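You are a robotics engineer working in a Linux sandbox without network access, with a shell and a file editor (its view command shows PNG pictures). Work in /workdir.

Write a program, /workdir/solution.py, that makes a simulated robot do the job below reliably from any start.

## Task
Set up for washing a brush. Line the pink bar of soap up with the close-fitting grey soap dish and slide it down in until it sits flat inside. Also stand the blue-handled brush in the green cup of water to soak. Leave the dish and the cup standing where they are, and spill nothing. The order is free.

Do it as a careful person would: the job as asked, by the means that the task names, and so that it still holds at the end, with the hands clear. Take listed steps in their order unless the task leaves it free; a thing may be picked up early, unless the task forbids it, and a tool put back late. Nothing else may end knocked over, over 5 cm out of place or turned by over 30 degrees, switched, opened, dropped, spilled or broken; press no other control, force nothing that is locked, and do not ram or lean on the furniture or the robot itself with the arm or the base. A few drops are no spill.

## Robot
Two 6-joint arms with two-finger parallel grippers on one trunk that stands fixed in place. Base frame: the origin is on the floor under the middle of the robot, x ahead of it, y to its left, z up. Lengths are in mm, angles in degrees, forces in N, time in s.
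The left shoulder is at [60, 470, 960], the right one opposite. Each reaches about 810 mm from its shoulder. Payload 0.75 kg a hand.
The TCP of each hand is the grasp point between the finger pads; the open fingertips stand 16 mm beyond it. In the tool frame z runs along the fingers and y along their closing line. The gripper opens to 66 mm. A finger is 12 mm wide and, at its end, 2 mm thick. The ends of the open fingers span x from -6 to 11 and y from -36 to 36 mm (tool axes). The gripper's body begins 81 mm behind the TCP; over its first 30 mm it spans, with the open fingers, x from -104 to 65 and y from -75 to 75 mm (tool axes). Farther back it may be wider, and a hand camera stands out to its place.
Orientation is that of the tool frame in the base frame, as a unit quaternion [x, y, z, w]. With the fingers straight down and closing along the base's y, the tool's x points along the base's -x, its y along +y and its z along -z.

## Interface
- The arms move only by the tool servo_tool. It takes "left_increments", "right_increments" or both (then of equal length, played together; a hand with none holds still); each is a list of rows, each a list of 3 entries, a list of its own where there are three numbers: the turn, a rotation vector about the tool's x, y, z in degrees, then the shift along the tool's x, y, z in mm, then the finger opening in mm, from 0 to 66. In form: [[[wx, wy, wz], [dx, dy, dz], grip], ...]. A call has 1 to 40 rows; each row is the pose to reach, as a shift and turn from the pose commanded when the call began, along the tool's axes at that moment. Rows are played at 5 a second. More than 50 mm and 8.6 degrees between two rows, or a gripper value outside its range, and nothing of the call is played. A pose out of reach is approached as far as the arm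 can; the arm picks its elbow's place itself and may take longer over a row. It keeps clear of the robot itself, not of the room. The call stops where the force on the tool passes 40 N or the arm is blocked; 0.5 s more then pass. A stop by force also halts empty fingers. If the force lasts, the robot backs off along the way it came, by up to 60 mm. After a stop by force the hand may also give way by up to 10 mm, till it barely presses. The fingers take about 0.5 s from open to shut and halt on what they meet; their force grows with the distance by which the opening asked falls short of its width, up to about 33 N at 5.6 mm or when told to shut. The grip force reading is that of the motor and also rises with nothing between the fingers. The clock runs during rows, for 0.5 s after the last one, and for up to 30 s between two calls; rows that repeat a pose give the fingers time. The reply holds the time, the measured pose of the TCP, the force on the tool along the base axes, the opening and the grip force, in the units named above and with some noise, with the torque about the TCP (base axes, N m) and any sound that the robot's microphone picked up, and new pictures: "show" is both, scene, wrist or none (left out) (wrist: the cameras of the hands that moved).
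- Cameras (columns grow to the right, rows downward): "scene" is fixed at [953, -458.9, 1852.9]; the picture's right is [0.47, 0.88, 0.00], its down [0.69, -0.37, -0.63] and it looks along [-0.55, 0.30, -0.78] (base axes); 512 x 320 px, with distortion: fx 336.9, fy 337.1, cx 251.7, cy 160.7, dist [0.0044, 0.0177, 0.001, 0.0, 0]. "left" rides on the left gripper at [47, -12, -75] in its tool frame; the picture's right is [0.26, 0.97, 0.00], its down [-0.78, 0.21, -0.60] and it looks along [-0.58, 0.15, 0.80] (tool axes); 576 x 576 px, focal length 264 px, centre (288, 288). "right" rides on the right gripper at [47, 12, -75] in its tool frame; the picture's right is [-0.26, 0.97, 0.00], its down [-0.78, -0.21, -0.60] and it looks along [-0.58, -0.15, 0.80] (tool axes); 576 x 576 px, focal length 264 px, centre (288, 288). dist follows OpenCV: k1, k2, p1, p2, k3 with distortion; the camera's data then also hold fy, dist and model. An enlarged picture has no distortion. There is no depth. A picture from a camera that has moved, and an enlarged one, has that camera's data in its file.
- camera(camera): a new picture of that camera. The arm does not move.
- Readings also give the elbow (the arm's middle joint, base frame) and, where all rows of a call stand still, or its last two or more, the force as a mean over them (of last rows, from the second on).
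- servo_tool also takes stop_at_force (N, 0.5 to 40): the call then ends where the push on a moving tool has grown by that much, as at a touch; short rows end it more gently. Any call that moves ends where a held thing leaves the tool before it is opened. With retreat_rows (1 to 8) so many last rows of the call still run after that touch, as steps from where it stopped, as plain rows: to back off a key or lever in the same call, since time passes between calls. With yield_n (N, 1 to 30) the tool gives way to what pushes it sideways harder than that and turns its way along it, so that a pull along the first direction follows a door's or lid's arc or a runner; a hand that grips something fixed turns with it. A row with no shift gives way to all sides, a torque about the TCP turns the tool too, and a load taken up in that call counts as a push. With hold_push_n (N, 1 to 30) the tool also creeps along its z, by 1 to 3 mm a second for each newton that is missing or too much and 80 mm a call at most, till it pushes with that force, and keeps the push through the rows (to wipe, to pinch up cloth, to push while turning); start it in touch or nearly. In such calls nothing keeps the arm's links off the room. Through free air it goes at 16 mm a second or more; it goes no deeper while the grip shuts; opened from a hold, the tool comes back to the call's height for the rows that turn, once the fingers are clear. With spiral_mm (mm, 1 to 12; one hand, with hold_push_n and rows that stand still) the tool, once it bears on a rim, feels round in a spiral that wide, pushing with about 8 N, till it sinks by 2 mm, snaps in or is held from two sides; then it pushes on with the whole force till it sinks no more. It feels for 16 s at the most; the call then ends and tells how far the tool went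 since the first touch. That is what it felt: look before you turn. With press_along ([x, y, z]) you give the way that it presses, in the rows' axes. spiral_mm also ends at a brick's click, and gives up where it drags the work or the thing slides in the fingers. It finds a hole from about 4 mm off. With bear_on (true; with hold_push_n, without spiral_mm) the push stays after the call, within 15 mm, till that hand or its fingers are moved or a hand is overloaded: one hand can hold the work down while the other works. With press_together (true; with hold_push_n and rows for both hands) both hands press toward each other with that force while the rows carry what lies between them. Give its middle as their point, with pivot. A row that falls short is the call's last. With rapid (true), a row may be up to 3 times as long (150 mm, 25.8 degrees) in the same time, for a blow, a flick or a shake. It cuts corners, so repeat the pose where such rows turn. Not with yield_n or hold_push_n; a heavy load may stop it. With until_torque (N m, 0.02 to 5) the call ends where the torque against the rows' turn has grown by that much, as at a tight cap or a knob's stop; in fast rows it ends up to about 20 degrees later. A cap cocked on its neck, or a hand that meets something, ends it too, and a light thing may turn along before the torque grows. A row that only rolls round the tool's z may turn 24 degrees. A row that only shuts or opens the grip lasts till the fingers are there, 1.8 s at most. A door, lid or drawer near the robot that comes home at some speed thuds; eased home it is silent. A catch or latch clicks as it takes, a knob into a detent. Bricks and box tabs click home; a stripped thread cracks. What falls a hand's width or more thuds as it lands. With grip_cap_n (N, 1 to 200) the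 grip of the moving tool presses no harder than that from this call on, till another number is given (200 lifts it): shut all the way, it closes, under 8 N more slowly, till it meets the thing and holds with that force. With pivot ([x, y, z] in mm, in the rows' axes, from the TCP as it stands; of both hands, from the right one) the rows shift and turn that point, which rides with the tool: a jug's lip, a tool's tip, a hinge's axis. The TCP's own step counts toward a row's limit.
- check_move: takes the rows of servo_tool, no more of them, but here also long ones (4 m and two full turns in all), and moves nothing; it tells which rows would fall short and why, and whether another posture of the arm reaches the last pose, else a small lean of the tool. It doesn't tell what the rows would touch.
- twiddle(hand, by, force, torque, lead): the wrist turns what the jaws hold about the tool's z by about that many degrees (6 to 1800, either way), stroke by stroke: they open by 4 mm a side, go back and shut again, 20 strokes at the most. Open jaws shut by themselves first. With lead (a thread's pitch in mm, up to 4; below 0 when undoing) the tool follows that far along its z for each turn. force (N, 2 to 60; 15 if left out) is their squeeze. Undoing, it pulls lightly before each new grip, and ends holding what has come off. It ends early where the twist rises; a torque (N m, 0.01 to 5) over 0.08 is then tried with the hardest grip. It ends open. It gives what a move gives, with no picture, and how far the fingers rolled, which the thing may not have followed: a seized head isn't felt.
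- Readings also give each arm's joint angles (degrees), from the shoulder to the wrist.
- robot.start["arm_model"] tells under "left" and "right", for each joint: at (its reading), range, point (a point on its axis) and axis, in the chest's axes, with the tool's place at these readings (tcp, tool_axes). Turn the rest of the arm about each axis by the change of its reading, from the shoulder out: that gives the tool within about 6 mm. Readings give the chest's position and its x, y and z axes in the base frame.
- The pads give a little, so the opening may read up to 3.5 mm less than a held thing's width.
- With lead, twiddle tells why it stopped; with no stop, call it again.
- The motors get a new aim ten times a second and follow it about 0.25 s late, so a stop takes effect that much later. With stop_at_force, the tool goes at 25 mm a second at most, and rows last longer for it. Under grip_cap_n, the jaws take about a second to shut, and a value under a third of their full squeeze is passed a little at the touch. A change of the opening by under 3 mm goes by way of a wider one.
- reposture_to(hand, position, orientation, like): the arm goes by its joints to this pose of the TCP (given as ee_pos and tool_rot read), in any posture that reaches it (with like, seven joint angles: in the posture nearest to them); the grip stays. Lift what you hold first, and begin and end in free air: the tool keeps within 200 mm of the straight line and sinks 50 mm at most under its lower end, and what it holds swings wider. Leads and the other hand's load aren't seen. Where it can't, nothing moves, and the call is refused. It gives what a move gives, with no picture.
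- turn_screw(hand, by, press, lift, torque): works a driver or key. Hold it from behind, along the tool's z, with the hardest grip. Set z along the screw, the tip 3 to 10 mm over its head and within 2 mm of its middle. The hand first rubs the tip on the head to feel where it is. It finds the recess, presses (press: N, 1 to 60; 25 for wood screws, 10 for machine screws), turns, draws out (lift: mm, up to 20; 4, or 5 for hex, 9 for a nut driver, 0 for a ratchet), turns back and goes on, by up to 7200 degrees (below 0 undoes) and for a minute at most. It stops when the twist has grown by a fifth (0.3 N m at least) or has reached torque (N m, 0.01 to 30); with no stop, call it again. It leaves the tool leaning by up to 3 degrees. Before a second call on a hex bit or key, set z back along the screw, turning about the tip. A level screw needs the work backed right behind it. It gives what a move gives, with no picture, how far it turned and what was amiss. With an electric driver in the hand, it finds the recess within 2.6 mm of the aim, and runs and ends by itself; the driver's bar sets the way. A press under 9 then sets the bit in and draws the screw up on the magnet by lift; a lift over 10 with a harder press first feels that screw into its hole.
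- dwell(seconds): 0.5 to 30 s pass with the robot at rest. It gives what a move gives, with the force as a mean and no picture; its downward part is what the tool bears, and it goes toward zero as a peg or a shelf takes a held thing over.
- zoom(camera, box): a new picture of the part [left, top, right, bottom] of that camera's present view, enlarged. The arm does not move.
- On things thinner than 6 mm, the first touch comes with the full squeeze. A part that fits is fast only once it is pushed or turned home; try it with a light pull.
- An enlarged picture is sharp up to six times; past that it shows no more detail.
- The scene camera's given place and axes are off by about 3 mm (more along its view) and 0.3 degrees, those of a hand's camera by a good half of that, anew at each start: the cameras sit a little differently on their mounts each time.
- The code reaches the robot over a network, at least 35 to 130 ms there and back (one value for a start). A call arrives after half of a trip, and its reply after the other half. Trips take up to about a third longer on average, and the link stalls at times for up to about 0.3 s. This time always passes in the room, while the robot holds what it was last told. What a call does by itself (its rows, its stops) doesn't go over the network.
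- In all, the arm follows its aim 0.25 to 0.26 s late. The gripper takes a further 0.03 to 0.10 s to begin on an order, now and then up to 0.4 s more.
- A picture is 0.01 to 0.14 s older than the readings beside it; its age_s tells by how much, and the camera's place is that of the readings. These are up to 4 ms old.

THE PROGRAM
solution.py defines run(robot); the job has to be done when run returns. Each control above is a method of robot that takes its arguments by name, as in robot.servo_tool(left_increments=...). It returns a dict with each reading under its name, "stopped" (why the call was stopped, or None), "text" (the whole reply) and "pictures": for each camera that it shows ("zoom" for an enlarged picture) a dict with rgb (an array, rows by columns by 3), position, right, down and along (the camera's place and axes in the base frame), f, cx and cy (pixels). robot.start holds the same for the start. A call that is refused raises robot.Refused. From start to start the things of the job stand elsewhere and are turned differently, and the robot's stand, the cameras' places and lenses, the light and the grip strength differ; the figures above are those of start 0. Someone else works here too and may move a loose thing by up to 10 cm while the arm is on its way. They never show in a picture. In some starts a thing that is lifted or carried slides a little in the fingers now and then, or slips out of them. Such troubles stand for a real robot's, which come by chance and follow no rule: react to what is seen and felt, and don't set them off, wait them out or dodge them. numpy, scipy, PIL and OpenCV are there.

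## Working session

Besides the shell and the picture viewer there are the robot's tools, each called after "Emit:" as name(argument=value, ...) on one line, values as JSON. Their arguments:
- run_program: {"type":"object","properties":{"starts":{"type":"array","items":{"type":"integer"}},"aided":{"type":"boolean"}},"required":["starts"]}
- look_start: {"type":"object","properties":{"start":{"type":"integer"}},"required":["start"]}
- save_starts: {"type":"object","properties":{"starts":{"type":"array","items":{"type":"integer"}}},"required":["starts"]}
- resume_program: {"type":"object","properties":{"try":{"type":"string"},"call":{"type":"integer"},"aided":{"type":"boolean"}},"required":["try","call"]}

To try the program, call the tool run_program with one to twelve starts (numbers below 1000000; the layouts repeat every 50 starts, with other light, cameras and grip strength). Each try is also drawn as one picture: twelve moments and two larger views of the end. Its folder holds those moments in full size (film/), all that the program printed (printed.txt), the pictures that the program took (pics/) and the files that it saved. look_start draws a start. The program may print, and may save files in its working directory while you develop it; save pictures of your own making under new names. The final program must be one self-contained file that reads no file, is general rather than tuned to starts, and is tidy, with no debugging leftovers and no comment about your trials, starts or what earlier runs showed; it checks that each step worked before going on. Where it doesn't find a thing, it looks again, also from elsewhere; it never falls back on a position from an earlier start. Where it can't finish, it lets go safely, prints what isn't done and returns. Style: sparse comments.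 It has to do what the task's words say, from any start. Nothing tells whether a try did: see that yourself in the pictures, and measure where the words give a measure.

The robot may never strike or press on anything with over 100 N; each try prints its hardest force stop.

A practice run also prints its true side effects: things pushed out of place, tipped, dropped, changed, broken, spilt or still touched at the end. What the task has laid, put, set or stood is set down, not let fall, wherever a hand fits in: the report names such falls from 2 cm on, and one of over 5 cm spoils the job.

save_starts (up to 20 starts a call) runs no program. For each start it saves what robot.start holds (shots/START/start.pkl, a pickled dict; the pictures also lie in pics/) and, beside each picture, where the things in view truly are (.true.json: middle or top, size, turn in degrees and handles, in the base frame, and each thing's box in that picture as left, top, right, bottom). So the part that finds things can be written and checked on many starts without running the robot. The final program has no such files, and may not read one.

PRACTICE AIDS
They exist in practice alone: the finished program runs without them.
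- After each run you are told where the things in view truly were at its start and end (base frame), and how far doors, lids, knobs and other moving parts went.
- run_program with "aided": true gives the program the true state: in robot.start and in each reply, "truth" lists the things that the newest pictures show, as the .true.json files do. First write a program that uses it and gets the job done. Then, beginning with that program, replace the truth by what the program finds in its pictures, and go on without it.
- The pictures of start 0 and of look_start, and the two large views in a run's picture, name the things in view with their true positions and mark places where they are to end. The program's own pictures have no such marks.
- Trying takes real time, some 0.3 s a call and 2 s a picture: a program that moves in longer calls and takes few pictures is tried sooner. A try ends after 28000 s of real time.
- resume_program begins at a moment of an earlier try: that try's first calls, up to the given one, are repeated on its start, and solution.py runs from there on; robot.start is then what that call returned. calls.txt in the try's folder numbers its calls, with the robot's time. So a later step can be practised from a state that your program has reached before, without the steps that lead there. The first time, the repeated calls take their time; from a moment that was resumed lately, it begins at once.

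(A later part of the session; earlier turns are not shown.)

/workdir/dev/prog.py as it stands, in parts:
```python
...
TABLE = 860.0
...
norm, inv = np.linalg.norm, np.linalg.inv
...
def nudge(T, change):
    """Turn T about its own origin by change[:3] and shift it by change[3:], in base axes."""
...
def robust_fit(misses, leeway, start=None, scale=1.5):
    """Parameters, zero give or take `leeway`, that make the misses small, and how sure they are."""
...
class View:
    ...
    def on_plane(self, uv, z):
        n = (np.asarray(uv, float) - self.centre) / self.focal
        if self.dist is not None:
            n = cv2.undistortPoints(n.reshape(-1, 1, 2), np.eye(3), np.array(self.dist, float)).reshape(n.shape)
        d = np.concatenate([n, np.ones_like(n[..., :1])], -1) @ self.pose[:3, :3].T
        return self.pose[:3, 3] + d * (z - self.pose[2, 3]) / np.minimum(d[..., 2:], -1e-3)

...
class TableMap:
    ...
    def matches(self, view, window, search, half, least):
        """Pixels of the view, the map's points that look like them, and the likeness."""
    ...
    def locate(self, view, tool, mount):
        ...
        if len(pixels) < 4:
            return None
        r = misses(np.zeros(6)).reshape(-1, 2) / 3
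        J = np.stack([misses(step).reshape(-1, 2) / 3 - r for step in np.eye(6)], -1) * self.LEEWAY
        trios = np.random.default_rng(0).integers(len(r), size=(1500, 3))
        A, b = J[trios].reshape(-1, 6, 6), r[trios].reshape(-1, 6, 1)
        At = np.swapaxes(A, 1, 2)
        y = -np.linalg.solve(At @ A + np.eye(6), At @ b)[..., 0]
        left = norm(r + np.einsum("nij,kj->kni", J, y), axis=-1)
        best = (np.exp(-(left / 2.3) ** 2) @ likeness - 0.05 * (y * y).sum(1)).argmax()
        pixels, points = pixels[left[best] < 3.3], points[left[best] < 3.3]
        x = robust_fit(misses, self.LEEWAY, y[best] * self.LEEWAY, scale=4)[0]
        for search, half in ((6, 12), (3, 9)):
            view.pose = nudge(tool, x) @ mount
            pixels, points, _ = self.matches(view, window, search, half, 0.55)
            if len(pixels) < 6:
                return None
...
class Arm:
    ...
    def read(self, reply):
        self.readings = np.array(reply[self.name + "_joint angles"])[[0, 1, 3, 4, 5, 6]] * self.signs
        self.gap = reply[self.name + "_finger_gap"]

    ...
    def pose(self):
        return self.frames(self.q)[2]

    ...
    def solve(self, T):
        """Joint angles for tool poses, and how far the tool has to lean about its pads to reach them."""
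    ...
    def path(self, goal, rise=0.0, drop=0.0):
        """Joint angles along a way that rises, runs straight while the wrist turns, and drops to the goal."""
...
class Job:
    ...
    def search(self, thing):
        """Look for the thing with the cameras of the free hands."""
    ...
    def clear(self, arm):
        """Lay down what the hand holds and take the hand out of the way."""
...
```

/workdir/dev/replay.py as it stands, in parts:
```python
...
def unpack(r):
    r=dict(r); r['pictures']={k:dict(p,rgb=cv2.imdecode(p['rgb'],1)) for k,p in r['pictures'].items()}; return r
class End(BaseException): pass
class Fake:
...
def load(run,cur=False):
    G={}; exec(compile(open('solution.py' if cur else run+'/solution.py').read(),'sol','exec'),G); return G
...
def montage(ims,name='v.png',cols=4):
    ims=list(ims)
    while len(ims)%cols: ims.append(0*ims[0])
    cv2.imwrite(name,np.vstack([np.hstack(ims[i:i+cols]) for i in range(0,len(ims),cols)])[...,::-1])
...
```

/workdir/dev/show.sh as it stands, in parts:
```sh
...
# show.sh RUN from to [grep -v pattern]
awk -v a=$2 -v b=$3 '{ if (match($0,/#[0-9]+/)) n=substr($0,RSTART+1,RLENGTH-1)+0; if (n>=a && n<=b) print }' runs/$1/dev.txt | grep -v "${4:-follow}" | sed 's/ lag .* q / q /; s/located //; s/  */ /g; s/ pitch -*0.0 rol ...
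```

```bash
cd /workdir && awk '/Working on the brush/{p=1} p' runs/057_start2012/dev.txt | grep -v "detect\|fit dish\|fit soap\|stamp" | sed "s/ off .* at / at /; s/  */ /g; s/ lag .* q / q /; s/{'name.*//" | cut -c1-170 | head -110
```

```text
Working on the brush.
#107 GRASP brush left tilt 15 x 0 at [521.1 52.6 866.5] yaw 147.8 pitch -0.0 roll 0.0 0.3s
 #108 grip left 34 gap 34.0 force 0.1
 #109 t134.8 follow left miss [ 0.1 0.1 0.1 1.8 -0.4 -3.7] q [-43.5 44.1 43.5 3.2 69.8 -11.8] F 27 gap 34.0
 #110 hand left located True at [520.0 51.0 957.5] 2.6s
 #111 fit brush v2 sup 1.00 vis 1.28 [521.1 52.5 866.5] yaw 147.8 pitch -0.0 roll 0.0 d [ 0.0 0.0 -0.0 -0.0 0.1 0.0]
 #112 t138.0 follow left miss [-0.1 0.3 0.0 0.9 -0.0 -2.2] q [-43.3 49.3 44.1 2.8 68.6 -11.7] F 12 gap 34.0
 #113 t139.6 follow left miss [ 0.2 -0.1 -0.0 0.3 -0.3 -1.6] q [-43.5 49.1 44.4 3.3 68.4 -11.9] F 27 gap 34.0
 #114 t140.9 follow left miss [ 0.2 0.0 -0.0 -0.9 -0.7 -1.8] q [-43.6 49.0 44.6 3.3 68.4 -12.0] F 31 gap 34.0
 #115 hand left located True at [519.5 53.9 901.9] 2.0s
 #116 fit brush v2 sup 0.99 vis 1.17 [521.2 52.5 866.5] yaw 147.7 pitch -0.0 roll 0.0 d [ 0.0 0.0 -0.0 -0.1 -0.1 0.0]
 #117 t144.2 follow left miss [ 0.0 -0.0 -0.2 -0.6 0.3 -1.1] q [-43.4 51.1 45.2 3.1 66.8 -11.8] F 16 gap 34.0
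 #118 hand left located True at [520.0 54.3 878.1] 2.6s
 #119 fit brush v2 sup 1.00 vis 1.15 [521.3 52.5 866.5] yaw 147.8 pitch -0.0 roll 0.0 d [ 0.0 0.0 0.0 -0.1 -0.0 0.0]
 #120 grip left 0 gap 12.5 force 32.7
 #121 t149.4 follow left miss [-0.3 -0.0 0.1 1.0 0.9 4.6] q [-43.1 47.0 44.3 2.7 69.2 -11.4] F 32 gap 12.5
#121 PICKED brush gap 12.5
 #122 hand left located True at [521.8 53.1 924.9] 2.2s
 #123 fit brush v2 sup 1.00 vis 0.79 [522.9 52.1 916.5] yaw 148.3 pitch 3.3 roll 0.1 d [-0.0 3.1 0.5 0.4 -1.7 3.7]
 #123 inhand [-1.1 -0.2 -8.4] yaw -179.4 pitch -14.0 roll -0.6
#123 TRUE brush-cup [ -40.0 -266.0 3.0] tilt 4 est [ -39.4 -270.1 5.4] pitch 3 cup [542.0, 326.0, 910.0] [545.3 332.7] 
 #124 fit cup v1 sup 1.00 vis 1.00 [545.3 332.7 860.0] yaw 0.0 pitch -0.0 roll 0.0 d [ 0.0 0.0 0.0 0.0 -0.0 0.0]
 #125 t154.3 follow left miss [ 0.3 0.4 0.2 -0.6 1.1 -2.8] q [ -18.0 1.9 100.5 -101.0 33.0 106.2] F 18 gap 12.2
 #126 t156.7 follow left miss [ 0.1 -0.2 0.5 -2.2 1.3 0.9] q [ -0.1 2.5 99.4 -94.8 50.1 102.8] F 13 gap 12.2
 #127 hand left located False at [ 558.5 316.0 1181.8] 1.9s
 #128 fit brush v1 sup 0.74 vis 0.39 [ 567.8 306.9 1188.3] yaw 126.2 pitch 68.2 roll -1.5 d [-0.0 -3.8 -1.4 -9.2 -1.4 -1.9]
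 #128 inhand [ 7.4 1.4 -12.4] yaw 179.2 pitch -17.8 roll -0.2
#128 TRUE brush-cup [ 16.0 1.0 247.0] tilt 71 est [ 18.1 -19.8 259.7] pitch 68 cup [542.0, 326.0, 910.0] [545.3 332.7] 
 #128 fit cup v1 sup 1.00 vis 0.83 [545.4 332.6 860.0] yaw 0.0 pitch -0.0 roll 0.0 d [ 0.0 0.0 0.0 0.1 -0.1 0.0]
 #129 t159.9 follow left miss [ 0.1 -0.2 0.3 0.2 -0.0 1.1] q [ -0.0 8.6 111.3 -112.6 56.0 126.2] F 6 gap 12.2
 #130 hand left located False at [ 557.0 316.7 1098.0] 1.4s
 #131 fit brush v1 sup 0.93 vis 0.45 [ 566.7 307.7 1105.0] yaw 129.6 pitch 71.4 roll -0.2 d [ 0.0 -0.7 0.0 0.1 -0.2 -0.7]
 #131 inhand [ 7.1 1.6 -13.1] yaw 179.2 pitch -18.5 roll -0.2
#131 TRUE brush-cup [ 14.0 -1.0 160.0] tilt 73 est [ 17.2 -19.9 176.1] pitch 71 cup [542.0, 326.0, 910.0] [545.4 332.6] 
 #131 fit cup v1 sup 0.93 vis 1.00 [545.3 332.6 860.0] yaw 0.0 pitch -0.0 roll 0.0 d [ 0.0 0.0 0.0 -0.0 0.0 0.0]
 #132 t162.4 follow left miss [ 0.2 -0.1 0.0 -0.6 -1.0 -0.2] q [ -0.0 14.3 115.2 -118.2 60.7 136.5] F 7 gap 12.2
 #133 hand left located False at [ 555.7 316.1 1046.8] 1.1s
 #134 fit brush v1 sup 0.00 vis 0.36 [ 565.3 307.1 1054.0] yaw 129.4 pitch 71.9 roll -0.2 d [ 0.0 0.0 0.0 0.0 0.0 -0.0]
 #134 fit brush v1 sup 0.82 vis 0.34 [ 542.4 334.2 1015.0] yaw 132.8 pitch 43.6 roll 1.2 d [0.0 3.8 2.1 3.5 0.2 4.7]
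Coming in afresh with the brush: it has moved in the fingers.
 #135 t165.4 follow left miss [ 0.0 0.3 -0.0 0.3 0.6 -1.2] q [ 0.1 8.3 111.1 -112.3 56.3 125.4] F 9 gap 12.2
 #136 fit cup v1 sup 1.00 vis 1.00 [542.5 333.0 860.0] yaw 0.0 pitch -0.0 roll 0.0 d [ 0.0 0.0 0.0 -2.9 0.4 0.0]
 #137 hand left located False at [ 556.0 316.7 1101.9] 1.5s
 #138 fit brush v1 sup 0.58 vis 0.43 [ 549.8 329.0 1080.4] yaw 134.1 pitch 44.9 roll 1.9 d [ 0.0 1.6 0.7 -13.8 -1.3 1.2]
 #138 fit brush v1 sup 0.44 vis 0.95 [ 608.7 261.3 1117.6] yaw 136.5 pitch 28.8 roll 3.0 d [ 0.0 5.6 3.6 -3.4 0.5 -3.2]
 #138 inhand [-21.3 3.4 13.5] yaw -176.6 pitch -45.0 roll -2.3
#138 TRUE brush-cup [ 12.0 5.0 167.0] tilt 46 est [ -2.5 6.2 156.3] pitch 45 cup [539.0, 326.0, 910.0] [542.5 333.0] 
 #139 fit cup v1 sup 1.00 vis 1.00 [542.6 332.9 860.0] yaw 0.0 pitch -0.0 roll 0.0 d [ 0.0 0.0 0.0 0.1 -0.1 0.0]
#139 REST [420.0 260.0 866.5] yaw 100.0 pitch -0.0 roll 0.0 cost 2.6 1.2s
 #141 t174.0 follow left miss [ 0.1 -0.0 0.2 1.3 0.5 0.3] q [-15.4 11.4 117.2 -59.6 49.4 106.5] F 8 gap 12.2
 #142 hand left located True at [423.2 248.5 913.0] 2.9s
 #143 fit brush v2 sup 0.91 vis 0.32 [423.1 258.7 906.0] yaw 100.3 pitch 3.3 roll -2.1 d [ 0.0 3.7 -2.6 -14.5 2.5 -1.5]
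 #143 inhand [-12.1 1.6 2.1] yaw 179.7 pitch -41.4 roll -0.6
#143 TRUE brush-cup [-122.0 -66.0 -12.0] tilt 4 est [-123.0 -54.5 -5.1] pitch 3 cup [539.0, 326.0, 910.0] [542.6 332.9] 
 #144 t176.4 follow left miss [-0.1 -0.1 0.0 0.1 -0.3 -0.1] q [-15.7 14.2 117.3 -58.1 45.1 105.4] F 9 gap 12.2
 #145 hand left located False at [420.5 249.2 887.8] 2.1s
 #146 fit brush v1 sup 0.95 vis 0.37 [421.5 250.5 880.5] yaw 99.3 pitch -2.1 roll -0.1 d [-0.0 -2.2 -0.7 -9.3 0.3 -0.9]
 #146 inhand [-5.7 1.3 -4.7] yaw 178.7 pitch -43.6 roll -0.1
#146 TRUE brush-cup [-125.0 -65.0 -36.0] tilt 1 est [-124.3 -62.7 -28.8] pitch -2 cup [539.0, 326.0, 910.0] [542.6 332.9] 
 #147 t178.7 follow left miss [-0.1 0.3 0.1 -0.1 -0.2 -0.5] q [-13.5 13.8 119.1 -61.5 46.3 109.4] F 14 gap 12.2
 #148 hand left located False at [418.9 258.8 888.3] 1.5s
 #149 fit brush v1 sup 0.97 vis 0.40 [420.3 255.8 880.7] yaw 99.7 pitch -1.6 roll 0.3 d [ 0.0 -1.7 -0.3 -4.0 0.2 -0.3]
 #149 inhand [-3.0 1.0 -7.7] yaw 178.3 pitch -45.3 roll 0.1
#149 TRUE brush-cup [-127.0 -56.0 -36.0] tilt 3 est [-125.7 -57.3 -28.8] pitch -2 cup [539.0, 326.0, 910.0] [542.6 332.9] 
 #150 t182.2 follow left miss [-0.5 -0.3 0.1 0.9 -3.0 5.4] q [-12.6 15.2 120.6 -66.7 45.9 115.7] F 11 gap 12.2
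 #151 t183.6 follow left miss [-0.6 -0.5 0.0 1.1 -2.7 4.8] q [-12.5 15.3 120.7 -67.1 45.9 116.3] F 14 gap 12.2
 #152 grip left 44.2 gap 42.2 force 0.1
 #153 t188.1 follow left miss [ 0.3 0.1 0.1 0.6 3.9 -0.9] q [-11.9 6.9 116.6 -56.5 53.0 101.9] F 11 gap 44.2
 #154 hand left located True at [417.5 264.7 946.1] 2.3s
 #154 fit brush v1 sup 0.20 vis 0.46 [417.6 261.3 937.4] yaw 101.8 pitch 7.6 roll 0.2 d [ 0.0 7.1 2.7 -0.0 1.4 -1.2]
#154 RELEASED
 #155 t193.3 follow left miss [-0.1 -0.0 0.3 -2.0 0.7 0.1] q [ 0.3 -20.2 91.0 -0.1 109.2 -0.0] F 9 gap 44.2
 #157 grip left 66 gap 66.0 force 0.0
 #158 fit cup v1 sup 1.00 vis 1.00 [542.6 332.9 860.0] yaw 0.0 pitch -0.0 roll 0.0 d [ 0.0 0.0 0.0 0.0 -0.0 0.0]
#160 HOME? soap True [ 0.1 0.1 25.4] yaw -2.3 pitch 1.9 roll -0.0
Working on the brush.
#162 GRASP brush left tilt 10 x 0 at [420.1 258.1 866.5] yaw 101.2 pitch -0.0 roll 0.0 0.3s
 #163 grip left 34 gap 34.0 force 0.0
 #164 t203.2 follow left miss [-0.2 -0.6 -0.1 1.9 -1.4 1.2] q [ -34.3 19.2 82.8 7.2 84.6 -136.5] F 17 gap 34.0
 #165 hand left located True at [422.4 256.1 963.8] 2.1s
 #166 fit brush v2 sup 1.00 vis 1.78 [420.2 258.0 866.5] yaw 101.3 pitch -0.0 roll 0.0 d [ 0.0 0.0 0.2 -0.1 -0.1 0.0]
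#166 GRASP brush left tilt 10 x 0 at [420.2 258.0 866.5] yaw 101.3 pitch -0.0 roll 0.0 0.3s
 #167 t205.8 follow left miss [-0.0 -0.0 0.0 -1.4 0.1 1.0] q [ -34.2 18.6 83.9 7.0 84.7 -136.6] F 20 gap 34.0
 #168 hand left located True at [418.0 258.3 964.4] 1.7s
 #169 fit brush v2 sup 1.00 vis 1.79 [420.1 258.0 866.5] yaw 101.2 pitch -0.0 roll 0.0 d [ 0.0 0.0 -0.1 -0.0 0.2 0.0]
 #170 t209.1 follow left miss [-0.3 0.0 0.2 -1.2 -0.4 -1.1] q [ -34.0 22.4 90.4 7.0 74.3 -137.8] F 6 gap 34.0
 #171 t210.7 follow left miss [-0.1 -0.0 -0.2 -0.3 -0.3 -0.8] q [ -34.0 22.5 90.2 7.2 74.4 -137.4] F 15 gap 34.0
 #172 hand left located False at [419.8 257.9 901.8] 2.0s
 #172 fit brush v1 sup 0.99 vis 0.84 [419.4 256.4 867.3] yaw 101.2 pitch -0.0 roll 0.0 d [-0.0 -0.0 -0.1 -1.4 0.9 0.8]
 #173 t213.4 follow left miss [ 0.1 0.4 -0.1 0.3 0.0 1.4] q [ -34.1 24.6 91.3 7.2 71.7 -137.9] F 6 gap 34.0
 #174 hand left located False at [419.7 256.6 880.3] 1.5s
 #174 fit brush v1 sup 1.00 vis 0.81 [419.3 255.0 867.7] yaw 101.2 pitch -0.0 roll -0.0 d [ 0.0 -0.0 0.0 -1.4 0.4 1.2]
 #175 grip left 0 gap 12.5 force 32.8
 #176 t218.0 follow left miss [ 0.1 -0.0 -0.1 -0.7 -0.8 0.9] q [ -34.4 21.5 88.0 7.4 78.0 -137.4] F 7 gap 12.5
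#176 PICKED brush gap 12.5
 #177 hand left located False at [418.9 256.2 920.6] 1.6s
 #178 fit brush v1 sup 1.00 vis 0.37 [419.3 256.5 908.8] yaw 101.1 pitch -0.8 roll -0.1 d [-0.0 -0.7 0.1 2.0 -1.0 -0.6]
 #178 inhand [ -1.9 -0.4 -11.7] yaw 0.2 pitch 9.6 roll -0.0
#178 TRUE brush-cup [-126.0 -55.0 -1.0] tilt 0 est [-127.1 -56.8 -0.9] pitch -1 cup [539.0, 326.0, 910.0] [542.6 332.9] 
 #179 fit cup v1 sup 0.99 vis 1.00 [542.6 332.9 860.0] yaw 0.0 pitch -0.0 roll 0.0 d [ 0.0 0.0 0.0 0.0 -0.0 0.0]
 #180 t222.4 follow left miss [ 0.4 -0.1 -0.0 -0.0 0.1 -0.7] q [ -8.5 -7.2 95.2 -58.2 66.0 -105.7] F 12 gap 12.2
 #181 t224.8 follow left miss [-0.3 0.5 0.0 -0.6 1.5 -0.3] q [ 1.0 15.1 67.1 -59.5 77.3 -106.3] F 20 gap 11.9
 #182 hand left located False at [ 548.7 314.7 1182.6] 2.6s
 #183 fit brush v1 sup 0.83 vis 0.46 [ 553.9 304.3 1179.8] yaw 108.9 pitch 70.5 roll -0.3 d [ 0.0 -1.6 -0.9 -1.0 -1.0 -0.1]
 #183 inhand [ -2.9 -1.4 -11.6] yaw -0.7 pitch 7.9 roll -0.2
#183 TRUE brush-cup [ 10.0 -18.0 251.0] tilt 74 est [ 9.2 -22.3 251.0] pitch 70 cup [539.0, 326.0, 910.0] [542.6 332.9] 
 #183 fit cup v1 sup 1.00 vis 0.84 [542.6 332.9 860.0] yaw 0.0 pitch -0.0 roll 0.0 d [ 0.0 0.0 0.0 -0.0 0.0 0.0]
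 #184 t228.7 follow left miss [ 0.0 0.0 0.1 -0.0 0.8 -0.4] q [ 1.2 14.7 83.2 -65.2 69.7 -91.7] F 7 gap 11.9
 #185 hand left located False at [ 548.2 314.2 1106.3] 2.9s
 #186 fit brush v1 sup 0.96 vis 0.48 [ 554.2 303.7 1103.2] yaw 109.8 pitch 72.5 roll -0.1 d [ 0.0 0.5 -0.1 0.5 -0.7 -0.5]
```

```bash
cd /workdir && cat dev/replay.py && python - <<'E'
import pickle,cv2,numpy as np
log=pickle.load(open('runs/057_start2012/log.pkl','rb'))
ims=[]
for n in (122,127,130,133,128,131,134,183):
    p=list(log[n][2]['pictures'].values())[0]; im=cv2.imdecode(p['rgb'],1)[...,::-1]
    h,w=im.shape[:2]; 
    if w>h: im=im[:,(w-h)//2:(w+h)//2]
    im=cv2.resize(im,(380,380)).copy(); cv2.putText(im,str(n),(5,20),0,0.7,(0,0,255),2); ims.append(im)
cv2.imwrite('v.png',np.vstack([np.hstack(ims[:4]),np.hstack(ims[4:])]))
E
```

```text
"""python dev/replay.py RUN [name filter] [first call] [last call] [--cur]: replays a run, draws fits."""
import sys,pickle,cv2,numpy as np,io,contextlib
def unpack(r):
    r=dict(r); r['pictures']={k:dict(p,rgb=cv2.imdecode(p['rgb'],1)) for k,p in r['pictures'].items()}; return r
class End(BaseException): pass
class Fake:
    replay=1
    class Refused(Exception): pass
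    def __init__(s,run,last=9999):
        s.log=pickle.load(open(run+'/log.pkl','rb')); s.start=unpack(s.log[0][2]); s.i=0; s.last=last
    def __getattr__(s,name):
        def f(**k):
            s.i+=1
            if s.i>=len(s.log) or s.i>s.last: raise End
            n,kk,r=s.log[s.i]
            if n!=name: print('DIVERGED',s.i,n,name); raise End
            if isinstance(r,str): raise s.Refused(r)
            return unpack(r)
        return f
def load(run,cur=False):
    G={}; exec(compile(open('solution.py' if cur else run+'/solution.py').read(),'sol','exec'),G); return G
def tile(G,th,v,Ts,label,size=430):
    P=[G['carry'](T,th.points) for T in Ts]
    im=v.rgb.astype(np.uint8).copy()
    if P:
        uv=v.project(np.vstack(P)); lo=np.clip(uv.min(0),0,v.size); hi=np.clip(uv.max(0),0,v.size)
    else: lo,hi=np.zeros(2),v.size
    c=(lo+hi)/2; h=max((hi-lo).max()/2*1.25,40); s=size/(2*h)
    M=np.array([[s,0,size/2-s*c[0]],[0,s,size/2-s*c[1]]]); im=cv2.warpAffine(im,M,(size,size),flags=cv2.INTER_CUBIC)
    hid=cv2.warpAffine(v.hidden,M,(size,size),flags=cv2.INTER_NEAREST)
    cv2.drawContours(im,cv2.findContours(hid,cv2.RETR_LIST,cv2.CHAIN_APPROX_NONE)[0],-1,(255,160,0),1)
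    for p in P:
        w,_=G['outline'](v,p)
        for u in v.project(w@p)@M[:,:2].T+M[:,2]:
            if abs(u).max()<2000: cv2.circle(im,tuple((u*16).round().astype(int).tolist()),18,(0,255,0),-1,cv2.LINE_AA,4)
    cv2.putText(im,label,(4,14),0,0.5,(255,255,0),2); cv2.putText(im,label,(4,14),0,0.5,(0,0,0),1)
    return im
def montage(ims,name='v.png',cols=4):
    ims=list(ims)
    while len(ims)%cols: ims.append(0*ims[0])
    cv2.imwrite(name,np.vstack([np.hstack(ims[i:i+cols]) for i in range(0,len(ims),cols)])[...,::-1])
if __name__=='__main__':
    cur='--cur' in sys.argv; a=[x for x in sys.argv[1:] if x!='--cur']
    run=a[0]; filt=a[1] if len(a)>1 else ''; first=int(a[2]) if len(a)>2 else 0; last=int(a[3]) if len(a)>3 else 9999
    G=load(run,cur); ims=[]; seen=set()
    def hook(kind,th,views,Ts):
        n=G['N'][0]
        if n>=first and all(f in kind+th.name for f in filt.split(',')):
            for v in views:
                if (n,id(v),th.name,kind) not in seen: seen.add((n,id(v),th.name,kind)); ims.append(tile(G,th,v,Ts,f'{n} {kind} {th.name}'))
    G['HOOK'].append(hook); out=io.StringIO()
    with contextlib.redirect_stdout(out):
        try: G['run'](Fake(run,last))
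        except End: pass
    open('replay.txt','w').write(out.getvalue()); print(len(ims),'tiles')
    if ims: montage(ims[:16])
```

View /workdir/v.png

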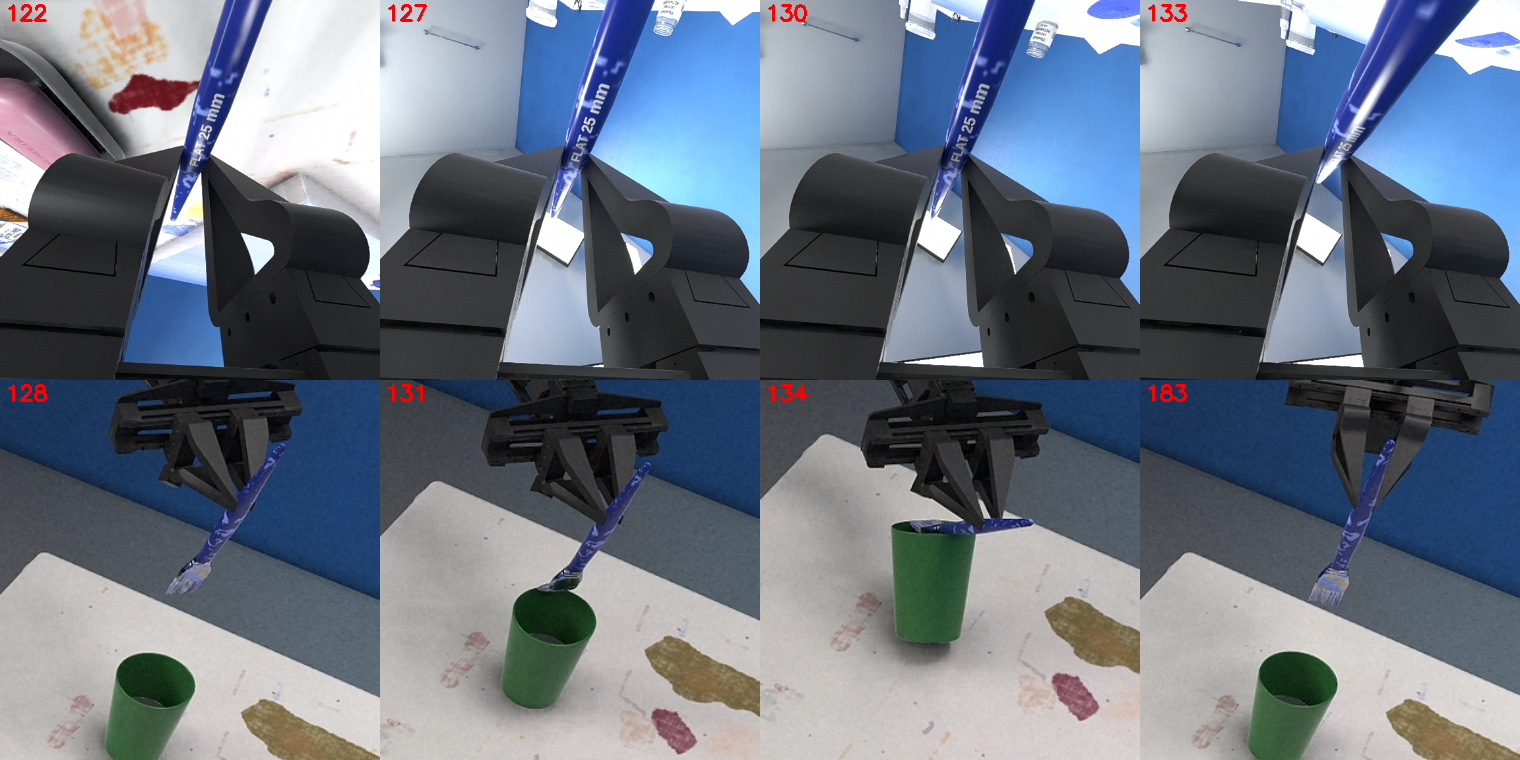

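```bash
cd /workdir && cat > dev/herr.py <<'E'
import glob,re,pickle,numpy as np,sys
np.set_printoptions(precision=1,suppress=True,linewidth=200,floatmode='fixed')
num=lambda s: np.array(re.findall(r'-?[\d.]+',s),float)
rows=[]
for f in sorted(glob.glob('runs/0[3-9]*/dev.txt')):
    L=open(f).read().splitlines(); log=None; held=False; cup=None; first=True
    for i,l in enumerate(L):
        if 'PICKED brush' in l: held=True; first=True
        if 'RELEASED' in l or 'Setback' in l: held=False
        m=re.search(r'fit cup .* (\[[^\]]*\]) yaw',l)
        if m: cup=num(m[1])
        m=re.search(r'#(\d+) hand (\w+) located (\w+) off (\[[^\]]*\]) (\[[^\]]*\]) at (\[[^\]]*\])',l)
        if m: hand=m
        m=re.search(r'#(\d+) fit brush v(\d) sup ([\d.]+) vis ([\d.]+) (\[[^\]]*\]) yaw (\S+) pitch (\S+)',l)
        if m and held and float(m[7])>55 and 'inhand' in L[i+1] and cup is not None:
            if log is None: log=pickle.load(open(f.replace('dev.txt','log.pkl'),'rb'))
            r=log[int(m[1])][2]
            t={x['name']:x for x in r.get('truth',[])}
            if 'blue flat brush' not in t or 'mixing cup' not in t: continue
            y,p=np.radians([float(m[6]),float(m[7])]); d=np.array([np.cos(p)*np.cos(y),np.cos(p)*np.sin(y),-np.sin(p)])
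            est=num(m[5])+20*d-cup-[0,0,50]; tr=np.subtract(t['blue flat brush']['centre'],t['mixing cup']['centre'])
            ih=re.search(r'inhand (\[[^\]]*\]) yaw (\S+) pitch (\S+)',L[i+1])
            q=np.array(r[hand[2]+'_joint angles'])[[0,1,3,4,5,6]]
            rows.append((f.split('/')[1],int(m[1]),hand[3]=='True',abs(float(ih[2]))>90,est[2],tr-est,q,float(m[3]),t['blue flat brush'].get('tilt',0)-float(m[7]),num(hand[4])))
pickle.dump(rows,open('dev/herr.pkl','wb'))
for flip in (0,1):
  for loc in (0,1):
    for lo,hi in ((0,110),(110,150),(150,195),(195,300)):
        E=np.array([r[5] for r in rows if r[3]==flip and r[2]==loc and lo<r[4]<=hi])
        if len(E): h=np.linalg.norm(E[:,:2],axis=1); print('flip',flip,'loc',loc,(lo,hi),len(E),'horiz med/90/max',np.percentile(h,[50,90,100]),'z min/med/max',np.percentile(E[:,2],[0,50,100]))
for r in rows:
    if np.linalg.norm(r[5][:2])>9 and 150<r[4]<195: print(*r)
E
python dev/herr.py
```

```text
Traceback (most recent call last):
  File "/workdir/dev/herr.py", line 23, in <module>
    q=np.array(r[hand[2]+'_joint angles'])[[0,1,3,4,5,6]]
               ~^^^^^^^^^^^^^^^^^^^^^^^^^
KeyError: 'left_joint angles'
```

```bash
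cd /workdir && sed -i "s/q=np.array(r\[hand\[2\]+'_joint angles'\])/q=np.array(next(log[k][2] for k in range(int(m[1]),0,-1) if log[k][0]=='servo_tool')[hand[2]+'_joint angles'])/" dev/herr.py && python dev/herr.py
```

```text
flip 0 loc 0 (0, 110) 31 horiz med/90/max [ 3.1  6.0 10.6] z min/med/max [-7.9  1.5  8.3]
flip 0 loc 0 (110, 150) 38 horiz med/90/max [2.2 5.6 9.7] z min/med/max [-8.5  0.1  7.1]
flip 0 loc 0 (150, 195) 55 horiz med/90/max [2.1 5.0 9.0] z min/med/max [-7.7  0.1 14.1]
flip 0 loc 0 (195, 300) 68 horiz med/90/max [1.8 4.8 8.2] z min/med/max [-7.7 -0.7 13.0]
flip 0 loc 1 (0, 110) 75 horiz med/90/max [ 1.2  3.0 55.0] z min/med/max [-4.5 -0.4 12.7]
flip 0 loc 1 (110, 150) 68 horiz med/90/max [ 1.1  3.2 65.5] z min/med/max [-4.5  0.0 14.3]
flip 0 loc 1 (150, 195) 61 horiz med/90/max [ 1.2  3.9 65.0] z min/med/max [-3.7  0.3 15.3]
flip 0 loc 1 (195, 300) 28 horiz med/90/max [ 1.3  3.9 23.0] z min/med/max [-4.3 -0.9  7.6]
flip 1 loc 0 (0, 110) 10 horiz med/90/max [ 1.0  7.2 10.5] z min/med/max [-7.3  0.5 13.4]
flip 1 loc 0 (110, 150) 10 horiz med/90/max [1.9 6.8 8.9] z min/med/max [-6.9  0.2 10.0]
flip 1 loc 0 (150, 195) 12 horiz med/90/max [ 2.4  6.8 19.3] z min/med/max [-16.0   0.2  11.9]
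flip 1 loc 0 (195, 300) 12 horiz med/90/max [ 2.5  7.0 20.9] z min/med/max [-12.7  -1.5  13.8]
flip 1 loc 1 (0, 110) 1 horiz med/90/max [3.6 3.6 3.6] z min/med/max [-1.7 -1.7 -1.7]
flip 1 loc 1 (110, 150) 1 horiz med/90/max [5.1 5.1 5.1] z min/med/max [-1.5 -1.5 -1.5]
flip 1 loc 1 (150, 195) 1 horiz med/90/max [3.8 3.8 3.8] z min/med/max [-1.7 -1.7 -1.7]
flip 1 loc 1 (195, 300) 1 horiz med/90/max [4.6 4.6 4.6] z min/med/max [-3.0 -3.0 -3.0]
036_start327 95 False False 173.70055896950703 [ 7.9 -4.5  3.3] [-3.7 15.9 98.0 95.3 79.2 65.1] 0.94 0.20000000000000284 [-0.8 -0.3  0.8  3.4  0.1 -1.6]
045_start1041 75 True False 191.6936245719562 [ -7.8 -63.4  15.3] [ -4.3  11.2  79.6  58.2 100.9  80.0] 0.3 -26.200000000000003 [-0.1 -0.2 -0.1  0.4  0.8 -3.5]
045_start1041 78 True False 165.62739093582763 [ -8.9 -64.4  14.4] [-4.4 10.7 85.8 57.7 97.5 73.8] 0.25 -37.5 [-0.2 -0.3 -0.2  0.6  1.0 -3.5]
049_start1041 75 True False 191.6936245719562 [ -7.8 -63.4  15.3] [ -4.3  11.2  79.6  58.2 100.9  80.0] 0.3 -26.200000000000003 [-0.1 -0.2 -0.1  0.4  0.8 -3.5]
049_start1041 78 True False 165.62739093582763 [ -8.9 -64.4  14.4] [-4.4 10.7 85.8 57.7 97.5 73.8] 0.25 -37.5 [-0.2 -0.3 -0.2  0.6  1.0 -3.5]
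057_start2012 131 False True 176.04463179980826 [ -3.2  19.0 -16.0] [   0.5    8.5  111.5  110.8   55.2 -128.9] 0.93 1.5999999999999943 [ 0.5  0.1 -0.2 -1.8  0.8 -2.7]
```

```bash
cd /workdir && grep "hand left" runs/057_start2012/dev.txt | sed 's/  */ /g' | cut -c1-140; python - <<'E'
import pickle,numpy as np
np.set_printoptions(precision=1,suppress=True,linewidth=200,floatmode='fixed')
rows=pickle.load(open('dev/herr.pkl','rb'))
for r in rows:
    if r[3] and 150<r[4]<195: print(r[0],r[1],r[2],r[5],r[6],r[7],round(r[8],1),r[9])
log=pickle.load(open('runs/057_start2012/log.pkl','rb'))
for n in (109,121,125,126,129,132,135,141,181,184): r=log[n][2]; print(n,np.array(r['left_joint angles']),r['left_ee_pos'],r['left_elbow'])
E
```

```text
 #11 hand left located True off [ 0.8 -0.3 -0.3 -2.7 -1.3 -2.4] [-1.6 8.9 0.1] at [ 304.3 472.2 1159.0] 2.5s
 #110 hand left located True off [ 0.5 0.0 -0.1 -2.1 -1.7 -2.6] [-2.4 6.9 -0.3] at [520.0 51.0 957.5] 2.6s
 #115 hand left located True off [ 0.6 0.1 -0.0 -1.9 -2.0 -2.6] [-3.0 7.8 -0.4] at [519.5 53.9 901.9] 2.0s
 #118 hand left located True off [ 0.6 0.1 -0.0 -2.0 -1.9 -2.6] [-2.4 7.9 -0.4] at [520.0 54.3 878.1] 2.6s
 #122 hand left located True off [ 0.5 0.1 -0.2 -1.8 0.8 -2.7] [ 4.6 -0.4 0.3] at [521.8 53.1 924.9] 2.2s
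 #127 hand left located False off [ 0.5 0.1 -0.2 -1.8 0.8 -2.7] [ 4.6 -0.4 0.3] at [ 558.5 316.0 1181.8] 1.9s
 #130 hand left located False off [ 0.5 0.1 -0.2 -1.8 0.8 -2.7] [ 4.6 -0.4 0.3] at [ 557.0 316.7 1098.0] 1.4s
 #133 hand left located False off [ 0.5 0.1 -0.2 -1.8 0.8 -2.7] [ 4.6 -0.4 0.3] at [ 555.7 316.1 1046.8] 1.1s
 #137 hand left located False off [ 0.5 0.1 -0.2 -1.8 0.8 -2.7] [ 4.6 -0.4 0.3] at [ 556.0 316.7 1101.9] 1.5s
 #142 hand left located True off [ 1.0 -0.2 0.3 -2.8 -2.3 -2.0] [-3.6 6.1 -0.0] at [423.2 248.5 913.0] 2.9s
 #145 hand left located False off [ 1.0 -0.2 0.3 -2.8 -2.3 -2.0] [-3.6 6.1 -0.0] at [420.5 249.2 887.8] 2.1s
 #148 hand left located False off [ 1.0 -0.2 0.3 -2.8 -2.3 -2.0] [-3.6 6.1 -0.0] at [418.9 258.8 888.3] 1.5s
 #154 hand left located True off [ 1.1 -0.3 0.3 -2.9 -2.2 -2.0] [-3.7 6.6 0.0] at [417.5 264.7 946.1] 2.3s
 #165 hand left located True off [ 0.9 -0.1 0.3 -2.4 -1.8 -2.4] [-2.6 4.2 0.1] at [422.4 256.1 963.8] 2.1s
 #168 hand left located True off [ 0.9 -0.2 0.3 -2.2 -1.9 -2.4] [-3.9 4.3 0.1] at [418.0 258.3 964.4] 1.7s
 #172 hand left located False off [ 0.9 -0.2 0.3 -2.2 -1.9 -2.4] [-3.9 4.3 0.1] at [419.8 257.9 901.8] 2.0s
 #174 hand left located False off [ 0.9 -0.2 0.3 -2.2 -1.9 -2.4] [-3.9 4.3 0.1] at [419.7 256.6 880.3] 1.5s
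 #177 hand left located False off [ 0.9 -0.2 0.3 -2.2 -1.9 -2.4] [-3.9 4.3 0.1] at [418.9 256.2 920.6] 1.6s
 #182 hand left located False off [ 0.9 -0.2 0.3 -2.2 -1.9 -2.4] [-3.9 4.3 0.1] at [ 548.7 314.7 1182.6] 2.6s
 #185 hand left located False off [ 0.9 -0.2 0.3 -2.2 -1.9 -2.4] [-3.9 4.3 0.1] at [ 548.2 314.2 1106.3] 2.9s
 #190 hand left located True off [ 1.1 -0.2 0.0 -2.8 -1.8 -2.3] [-1.6 6.2 0.2] at [ 551.8 315.7 1062.0] 2.6s
 #194 hand left located True off [ 1.1 -0.0 0.3 -3.3 -1.8 -1.8] [-2.6 7.0 -0.2] at [ 548.9 312.8 1022.2] 2.6s
 #200 hand left located True off [ 1.2 -0.0 0.3 -3.5 -1.6 -1.7] [-2.7 8.0 -0.2] at [ 529.6 371.6 1033.9] 2.8s
036_start317 81 False [ 0.2 -0.4 -0.0] [ 36.2  30.4  62.2 -71.1  96.4  99.2] 0.92 -1.4 [ 0.0 -0.1  0.1 -0.7 -1.3  3.7]
036_start318 83 False [2.2 0.7 2.0] [ 41.4   9.6  99.9 -89.5  69.8 108.9] 0.93 -0.3 [ 0.6  0.2 -0.1 -3.3 -0.7  0.5]
042_start1012 140 False [1.7 6.2 4.8] [  29.4    5.5  111.5 -119.6   46.1  126.8] 0.67 0.2 [ 0.4  0.2 -0.1 -1.8 -1.4 -2.5]
043_start1017 129 False [-0.2 -0.3 -1.0] [ 34.9  12.7  91.8 -80.6  63.2 102.6] 1.0 0.1 [ 0.0  0.1  0.1 -0.3 -1.1  3.5]
043_start1018 80 False [-1.6  1.7 -5.9] [   7.3   -1.1  109.8   86.3   41.3 -100.6] 1.0 -3.2 [ 0.8 -0.2  0.2 -3.1 -0.5  0.5]
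043_start1022 224 False [-6.8  0.0 -6.5] [  16.1   13.4  112.3  101.7   88.0 -124.6] 0.93 -0.4 [ 0.4  0.6 -0.8 -1.3  2.4  0.1]
045_start1049 95 False [-0.3 -0.4  0.3] [ 48.2  -3.8 118.1 -89.4  66.0 106.3] 0.96 0.7 [ 0.1 -0.4  0.5  0.8 -0.0 -5.1]
048_start1041 87 True [-3.5 -1.4 -1.7] [ 29.7 -21.2 103.0 -19.3  66.0  29.8] 0.93 31.6 [-0.2 -0.3  0.3  0.2 -0.1 -3.1]
050_start1120 93 False [ 1.0  3.4 -5.6] [ 23.6  10.2 101.0 -99.9  41.0 111.1] 0.31 4.9 [ 0.2  0.6 -0.5  1.1  2.4 -0.0]
051_start1146 283 False [ 1.9 -0.9  0.6] [ 49.1  30.7  67.4 -77.0  86.7  98.8] 0.95 -0.6 [-0.3  0.2 -0.0  3.4  1.1 -1.3]
052_start1110 82 False [2.4 0.2 7.9] [ 47.7  23.7  84.1 -91.7  78.1 105.3] 0.53 0.0 [ 0.7 -0.1 -0.2 -1.3 -1.1 -2.3]
055_start1148 107 False [ 2.9  4.5 11.9] [  42.7   30.3   81.5 -106.2   83.4  114.2] 0.94 0.8 [-0.1  0.0  0.1 -0.5 -0.6  1.9]
057_start2012 131 False [ -3.2  19.0 -16.0] [   0.5    8.5  111.5  110.8   55.2 -128.9] 0.93 1.6 [ 0.5  0.1 -0.2 -1.8  0.8 -2.7]
109 [44.3 44.4  0.0 43.8 -5.9 71.1  9.4] [519.1, 48.3, 956.3] [241.1, 294.0, 1132.9]
121 [43.7 46.9  0.0 44.3 -4.7 71.1  8.8] [518.8, 52.3, 925.1] [248.0, 290.1, 1120.9]
125 [  18.5    1.8    0.0  100.7   99.2   32.2 -108.9] [529.8, 201.7, 1173.7] [125.0, 447.9, 1258.2]
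126 [   0.6    2.4    0.0   99.6   93.0   49.3 -105.5] [553.0, 313.4, 1175.3] [132.0, 469.0, 1257.0]
129 [   0.5    8.5    0.0  111.5  110.8   55.2 -128.9] [549.5, 312.3, 1091.9] [163.0, 469.1, 1248.0]
132 [   0.5   14.2    0.0  115.4  116.4   59.9 -139.2] [547.2, 311.0, 1040.6] [191.0, 469.0, 1236.0]
135 [   0.4    8.2    0.0  111.3  110.5   55.5 -128.1] [548.4, 312.5, 1095.2] [162.0, 468.9, 1247.9]
141 [  15.9   11.3    0.0  117.4   57.8   48.6 -109.2] [414.1, 236.9, 909.8] [173.2, 438.1, 1241.9]
181 [ -0.1  15.3   0.0  66.8  57.3  79.2 103.9] [545.8, 305.9, 1175.7] [196.0, 469.8, 1233.9]
184 [-0.3 14.9  0.0 82.9 63.0 71.6 89.3] [543.4, 303.2, 1099.8] [195.1, 471.0, 1235.0]
```

```bash
cd /workdir && nproc && free -g | head -2 && cat > dev/loc1.py <<'E'
import sys; sys.path.insert(0,'dev')
from replay import *
run=sys.argv[1]; want=list(map(int,sys.argv[2:]))
G=load(run); TM=G['TableMap']; ims=[]; out=io.StringIO(); notes=[]
om=TM.matches; last={}
def m(s,view,*a):
    r=om(s,view,*a); last['m']=r; last.setdefault('n',[]).append(len(r[0])); return r
TM.matches=m
orf=G['robust_fit']
def rf(*a,**k):
    r=orf(*a,**k); last['rf']=r; return r
G['robust_fit']=rf
ol=TM.locate
def loc(s,view,tool,mount):
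    last.clear(); r=ol(s,view,tool,mount); n=G['N'][0]
    if n in want:
        im=view.rgb.astype(np.uint8).copy(); px,pt,_=last['m']
        res=np.linalg.norm(view.on_plane(px,860)[:,:2]-pt,axis=1)
        for p,e in zip(px,res): cv2.circle(im,tuple(p.round().astype(int).tolist()),4,(0,200,0) if e<1 else (255,0,0),1)
        ims.append(im); notes.append((n,r is not None,last['n'],(res<1).sum(),last['rf']))
    return r
TM.locate=loc
with contextlib.redirect_stdout(out):
    try: G['run'](Fake(run,max(want)))
    except End: pass
for n in notes: print(n)
montage(ims,cols=len(ims))
E
python dev/loc1.py runs/057_start2012 118 122
```

```text
2
               total        used        free      shared  buff/cache   available
Mem:               3           0           1           0           2           3
(118, True, [35, 18, 22], np.int64(16), (array([-0.0,  0.1,  0.1,  0.7,  0.7, -0.1]), array([0.1, 0.1, 0.1, 0.2, 0.2, 0.2])))
(122, True, [44, 13, 9], np.int64(9), (array([ 1.8,  1.8,  0.1,  0.3, -3.3, -1.2]), array([0.5, 0.6, 0.2, 0.7, 0.7, 0.4])))
```

View /workdir/v.png

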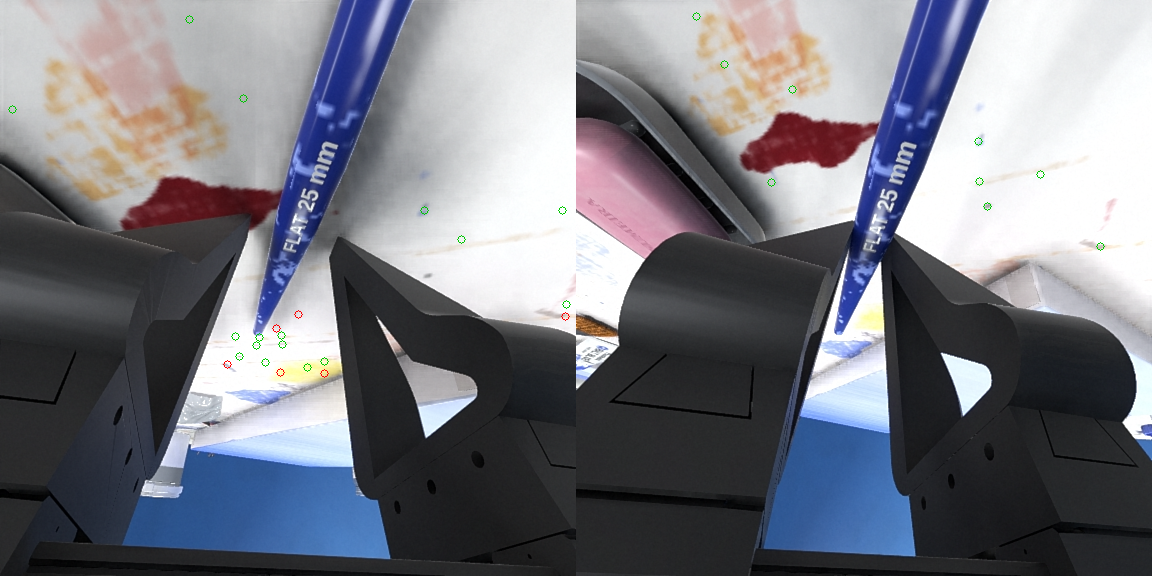

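```bash
cd /workdir && mkdir -p dev/locs && cat > dev/loc2.py <<'E'
import sys,os,glob; sys.path.insert(0,'dev')
from replay import *
cv2.setNumThreads(1)
def one(run):
    G=load(run); globals().update({k:G[k] for k in ('nudge','norm','robust_fit','TABLE')}); recs=[]; cur={}
    def locate(self, view, tool, mount):
        ahead = view.on_plane(view.size * [0.5, 0.3], TABLE) - view.pose[:3, 3]
        window = self.window(view.pose[:3, 3] + ahead * min(1, 250 / norm(ahead[:2])))
        def misses(x):
            view.pose = nudge(tool, x) @ mount
            return (view.on_plane(pixels, TABLE)[:, :2] - points).ravel() * 2
        arm=cur['arm']
        rec=dict(n=G['N'][0],arm=arm.name,readings=arm.readings.copy(),offsets=arm.offsets.copy(),disp=arm.displacement.copy(),tool=tool,load=arm.load and arm.load.name,res=[None,None]); recs.append(rec)
        pixels, points, likeness = self.matches(view, window, 50, 20, 0.3)
        seeds=[None,np.zeros(6)]
        if len(pixels) >= 4:
            r = misses(np.zeros(6)).reshape(-1, 2) / 3
            J = np.stack([misses(step).reshape(-1, 2) / 3 - r for step in np.eye(6)], -1) * self.LEEWAY
            trios = np.random.default_rng(0).integers(len(r), size=(1500, 3))
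            A, b = J[trios].reshape(-1, 6, 6), r[trios].reshape(-1, 6, 1)
            At = np.swapaxes(A, 1, 2)
            y = -np.linalg.solve(At @ A + np.eye(6), At @ b)[..., 0]
            left = norm(r + np.einsum("nij,kj->kni", J, y), axis=-1)
            best = (np.exp(-(left / 2.3) ** 2) @ likeness - 0.05 * (y * y).sum(1)).argmax()
            pixels, points = pixels[left[best] < 3.3], points[left[best] < 3.3]
            seeds[0] = robust_fit(misses, self.LEEWAY, y[best] * self.LEEWAY, scale=4)[0]
        out=None
        for k,x in enumerate(seeds):
            if x is None: continue
            for search, half in ((6, 12), (3, 9)):
                view.pose = nudge(tool, x) @ mount
                pixels, points, _ = self.matches(view, window, search, half, 0.55)
                if len(pixels) < 6: break
                x, doubt = robust_fit(misses, self.LEEWAY, x)
            else:
                r=misses(x); J=np.column_stack([(misses(x+s)-r)*100 for s in np.eye(6)/100])
                agreeing = (norm(r.reshape(-1, 2), axis=1) < 2).sum()
                rec['res'][k]=dict(x=x,doubt=doubt,agree=agreeing,total=len(pixels),info=(J.T/(1+(r/1.5)**2))@J)
                if k==0 and agreeing >= 8 and doubt[3:].max() < 2: out=nudge(tool,x)
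        return out
    G['TableMap'].locate=locate
    hv=G['Job'].hand_view
    def h(s,arm): cur['arm']=arm; return hv(s,arm)
    G['Job'].hand_view=h
    out=io.StringIO()
    with contextlib.redirect_stdout(out):
        try: G['run'](Fake(run))
        except End: pass
    pickle.dump(recs,open('dev/locs/'+os.path.basename(run)+'.pkl','wb')); print(run,len(recs),'DIVERGED' in out.getvalue(),flush=True)
runs=sorted((os.path.dirname(f) for f in glob.glob('runs/0[45]*/log.pkl')),reverse=True)
runs=[r for r in runs if int(r[5:8]) in (42,43,44,45,50,51,52,53,55,57)]
print(len(runs))
for run in runs[int(sys.argv[1])::2]:
    if not os.path.exists('dev/locs/'+os.path.basename(run)+'.pkl'):
        try: one(run)
        except Exception as e: print(run,'ERR',repr(e),flush=True)
E
export OMP_NUM_THREADS=1 OPENBLAS_NUM_THREADS=1
(python dev/loc2.py 0 > o.txt 2>&1 &) ; (python dev/loc2.py 1 > o2.txt 2>&1 &) ; sleep 240; cat o.txt o2.txt
```

```text
88
runs/057_start2023 27 False
runs/057_start2020 24 False
runs/057_start2014 23 False
runs/055_start2009 28 False
runs/055_start1148 22 False
runs/055_start1146 25 False
runs/055_start1138 19 False
88
runs/057_start2022 20 False
runs/057_start2019 22 False
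runs/057_start2012 39 False
runs/055_start2004 31 False
runs/055_start1147 35 False
runs/055_start1141 19 False
```

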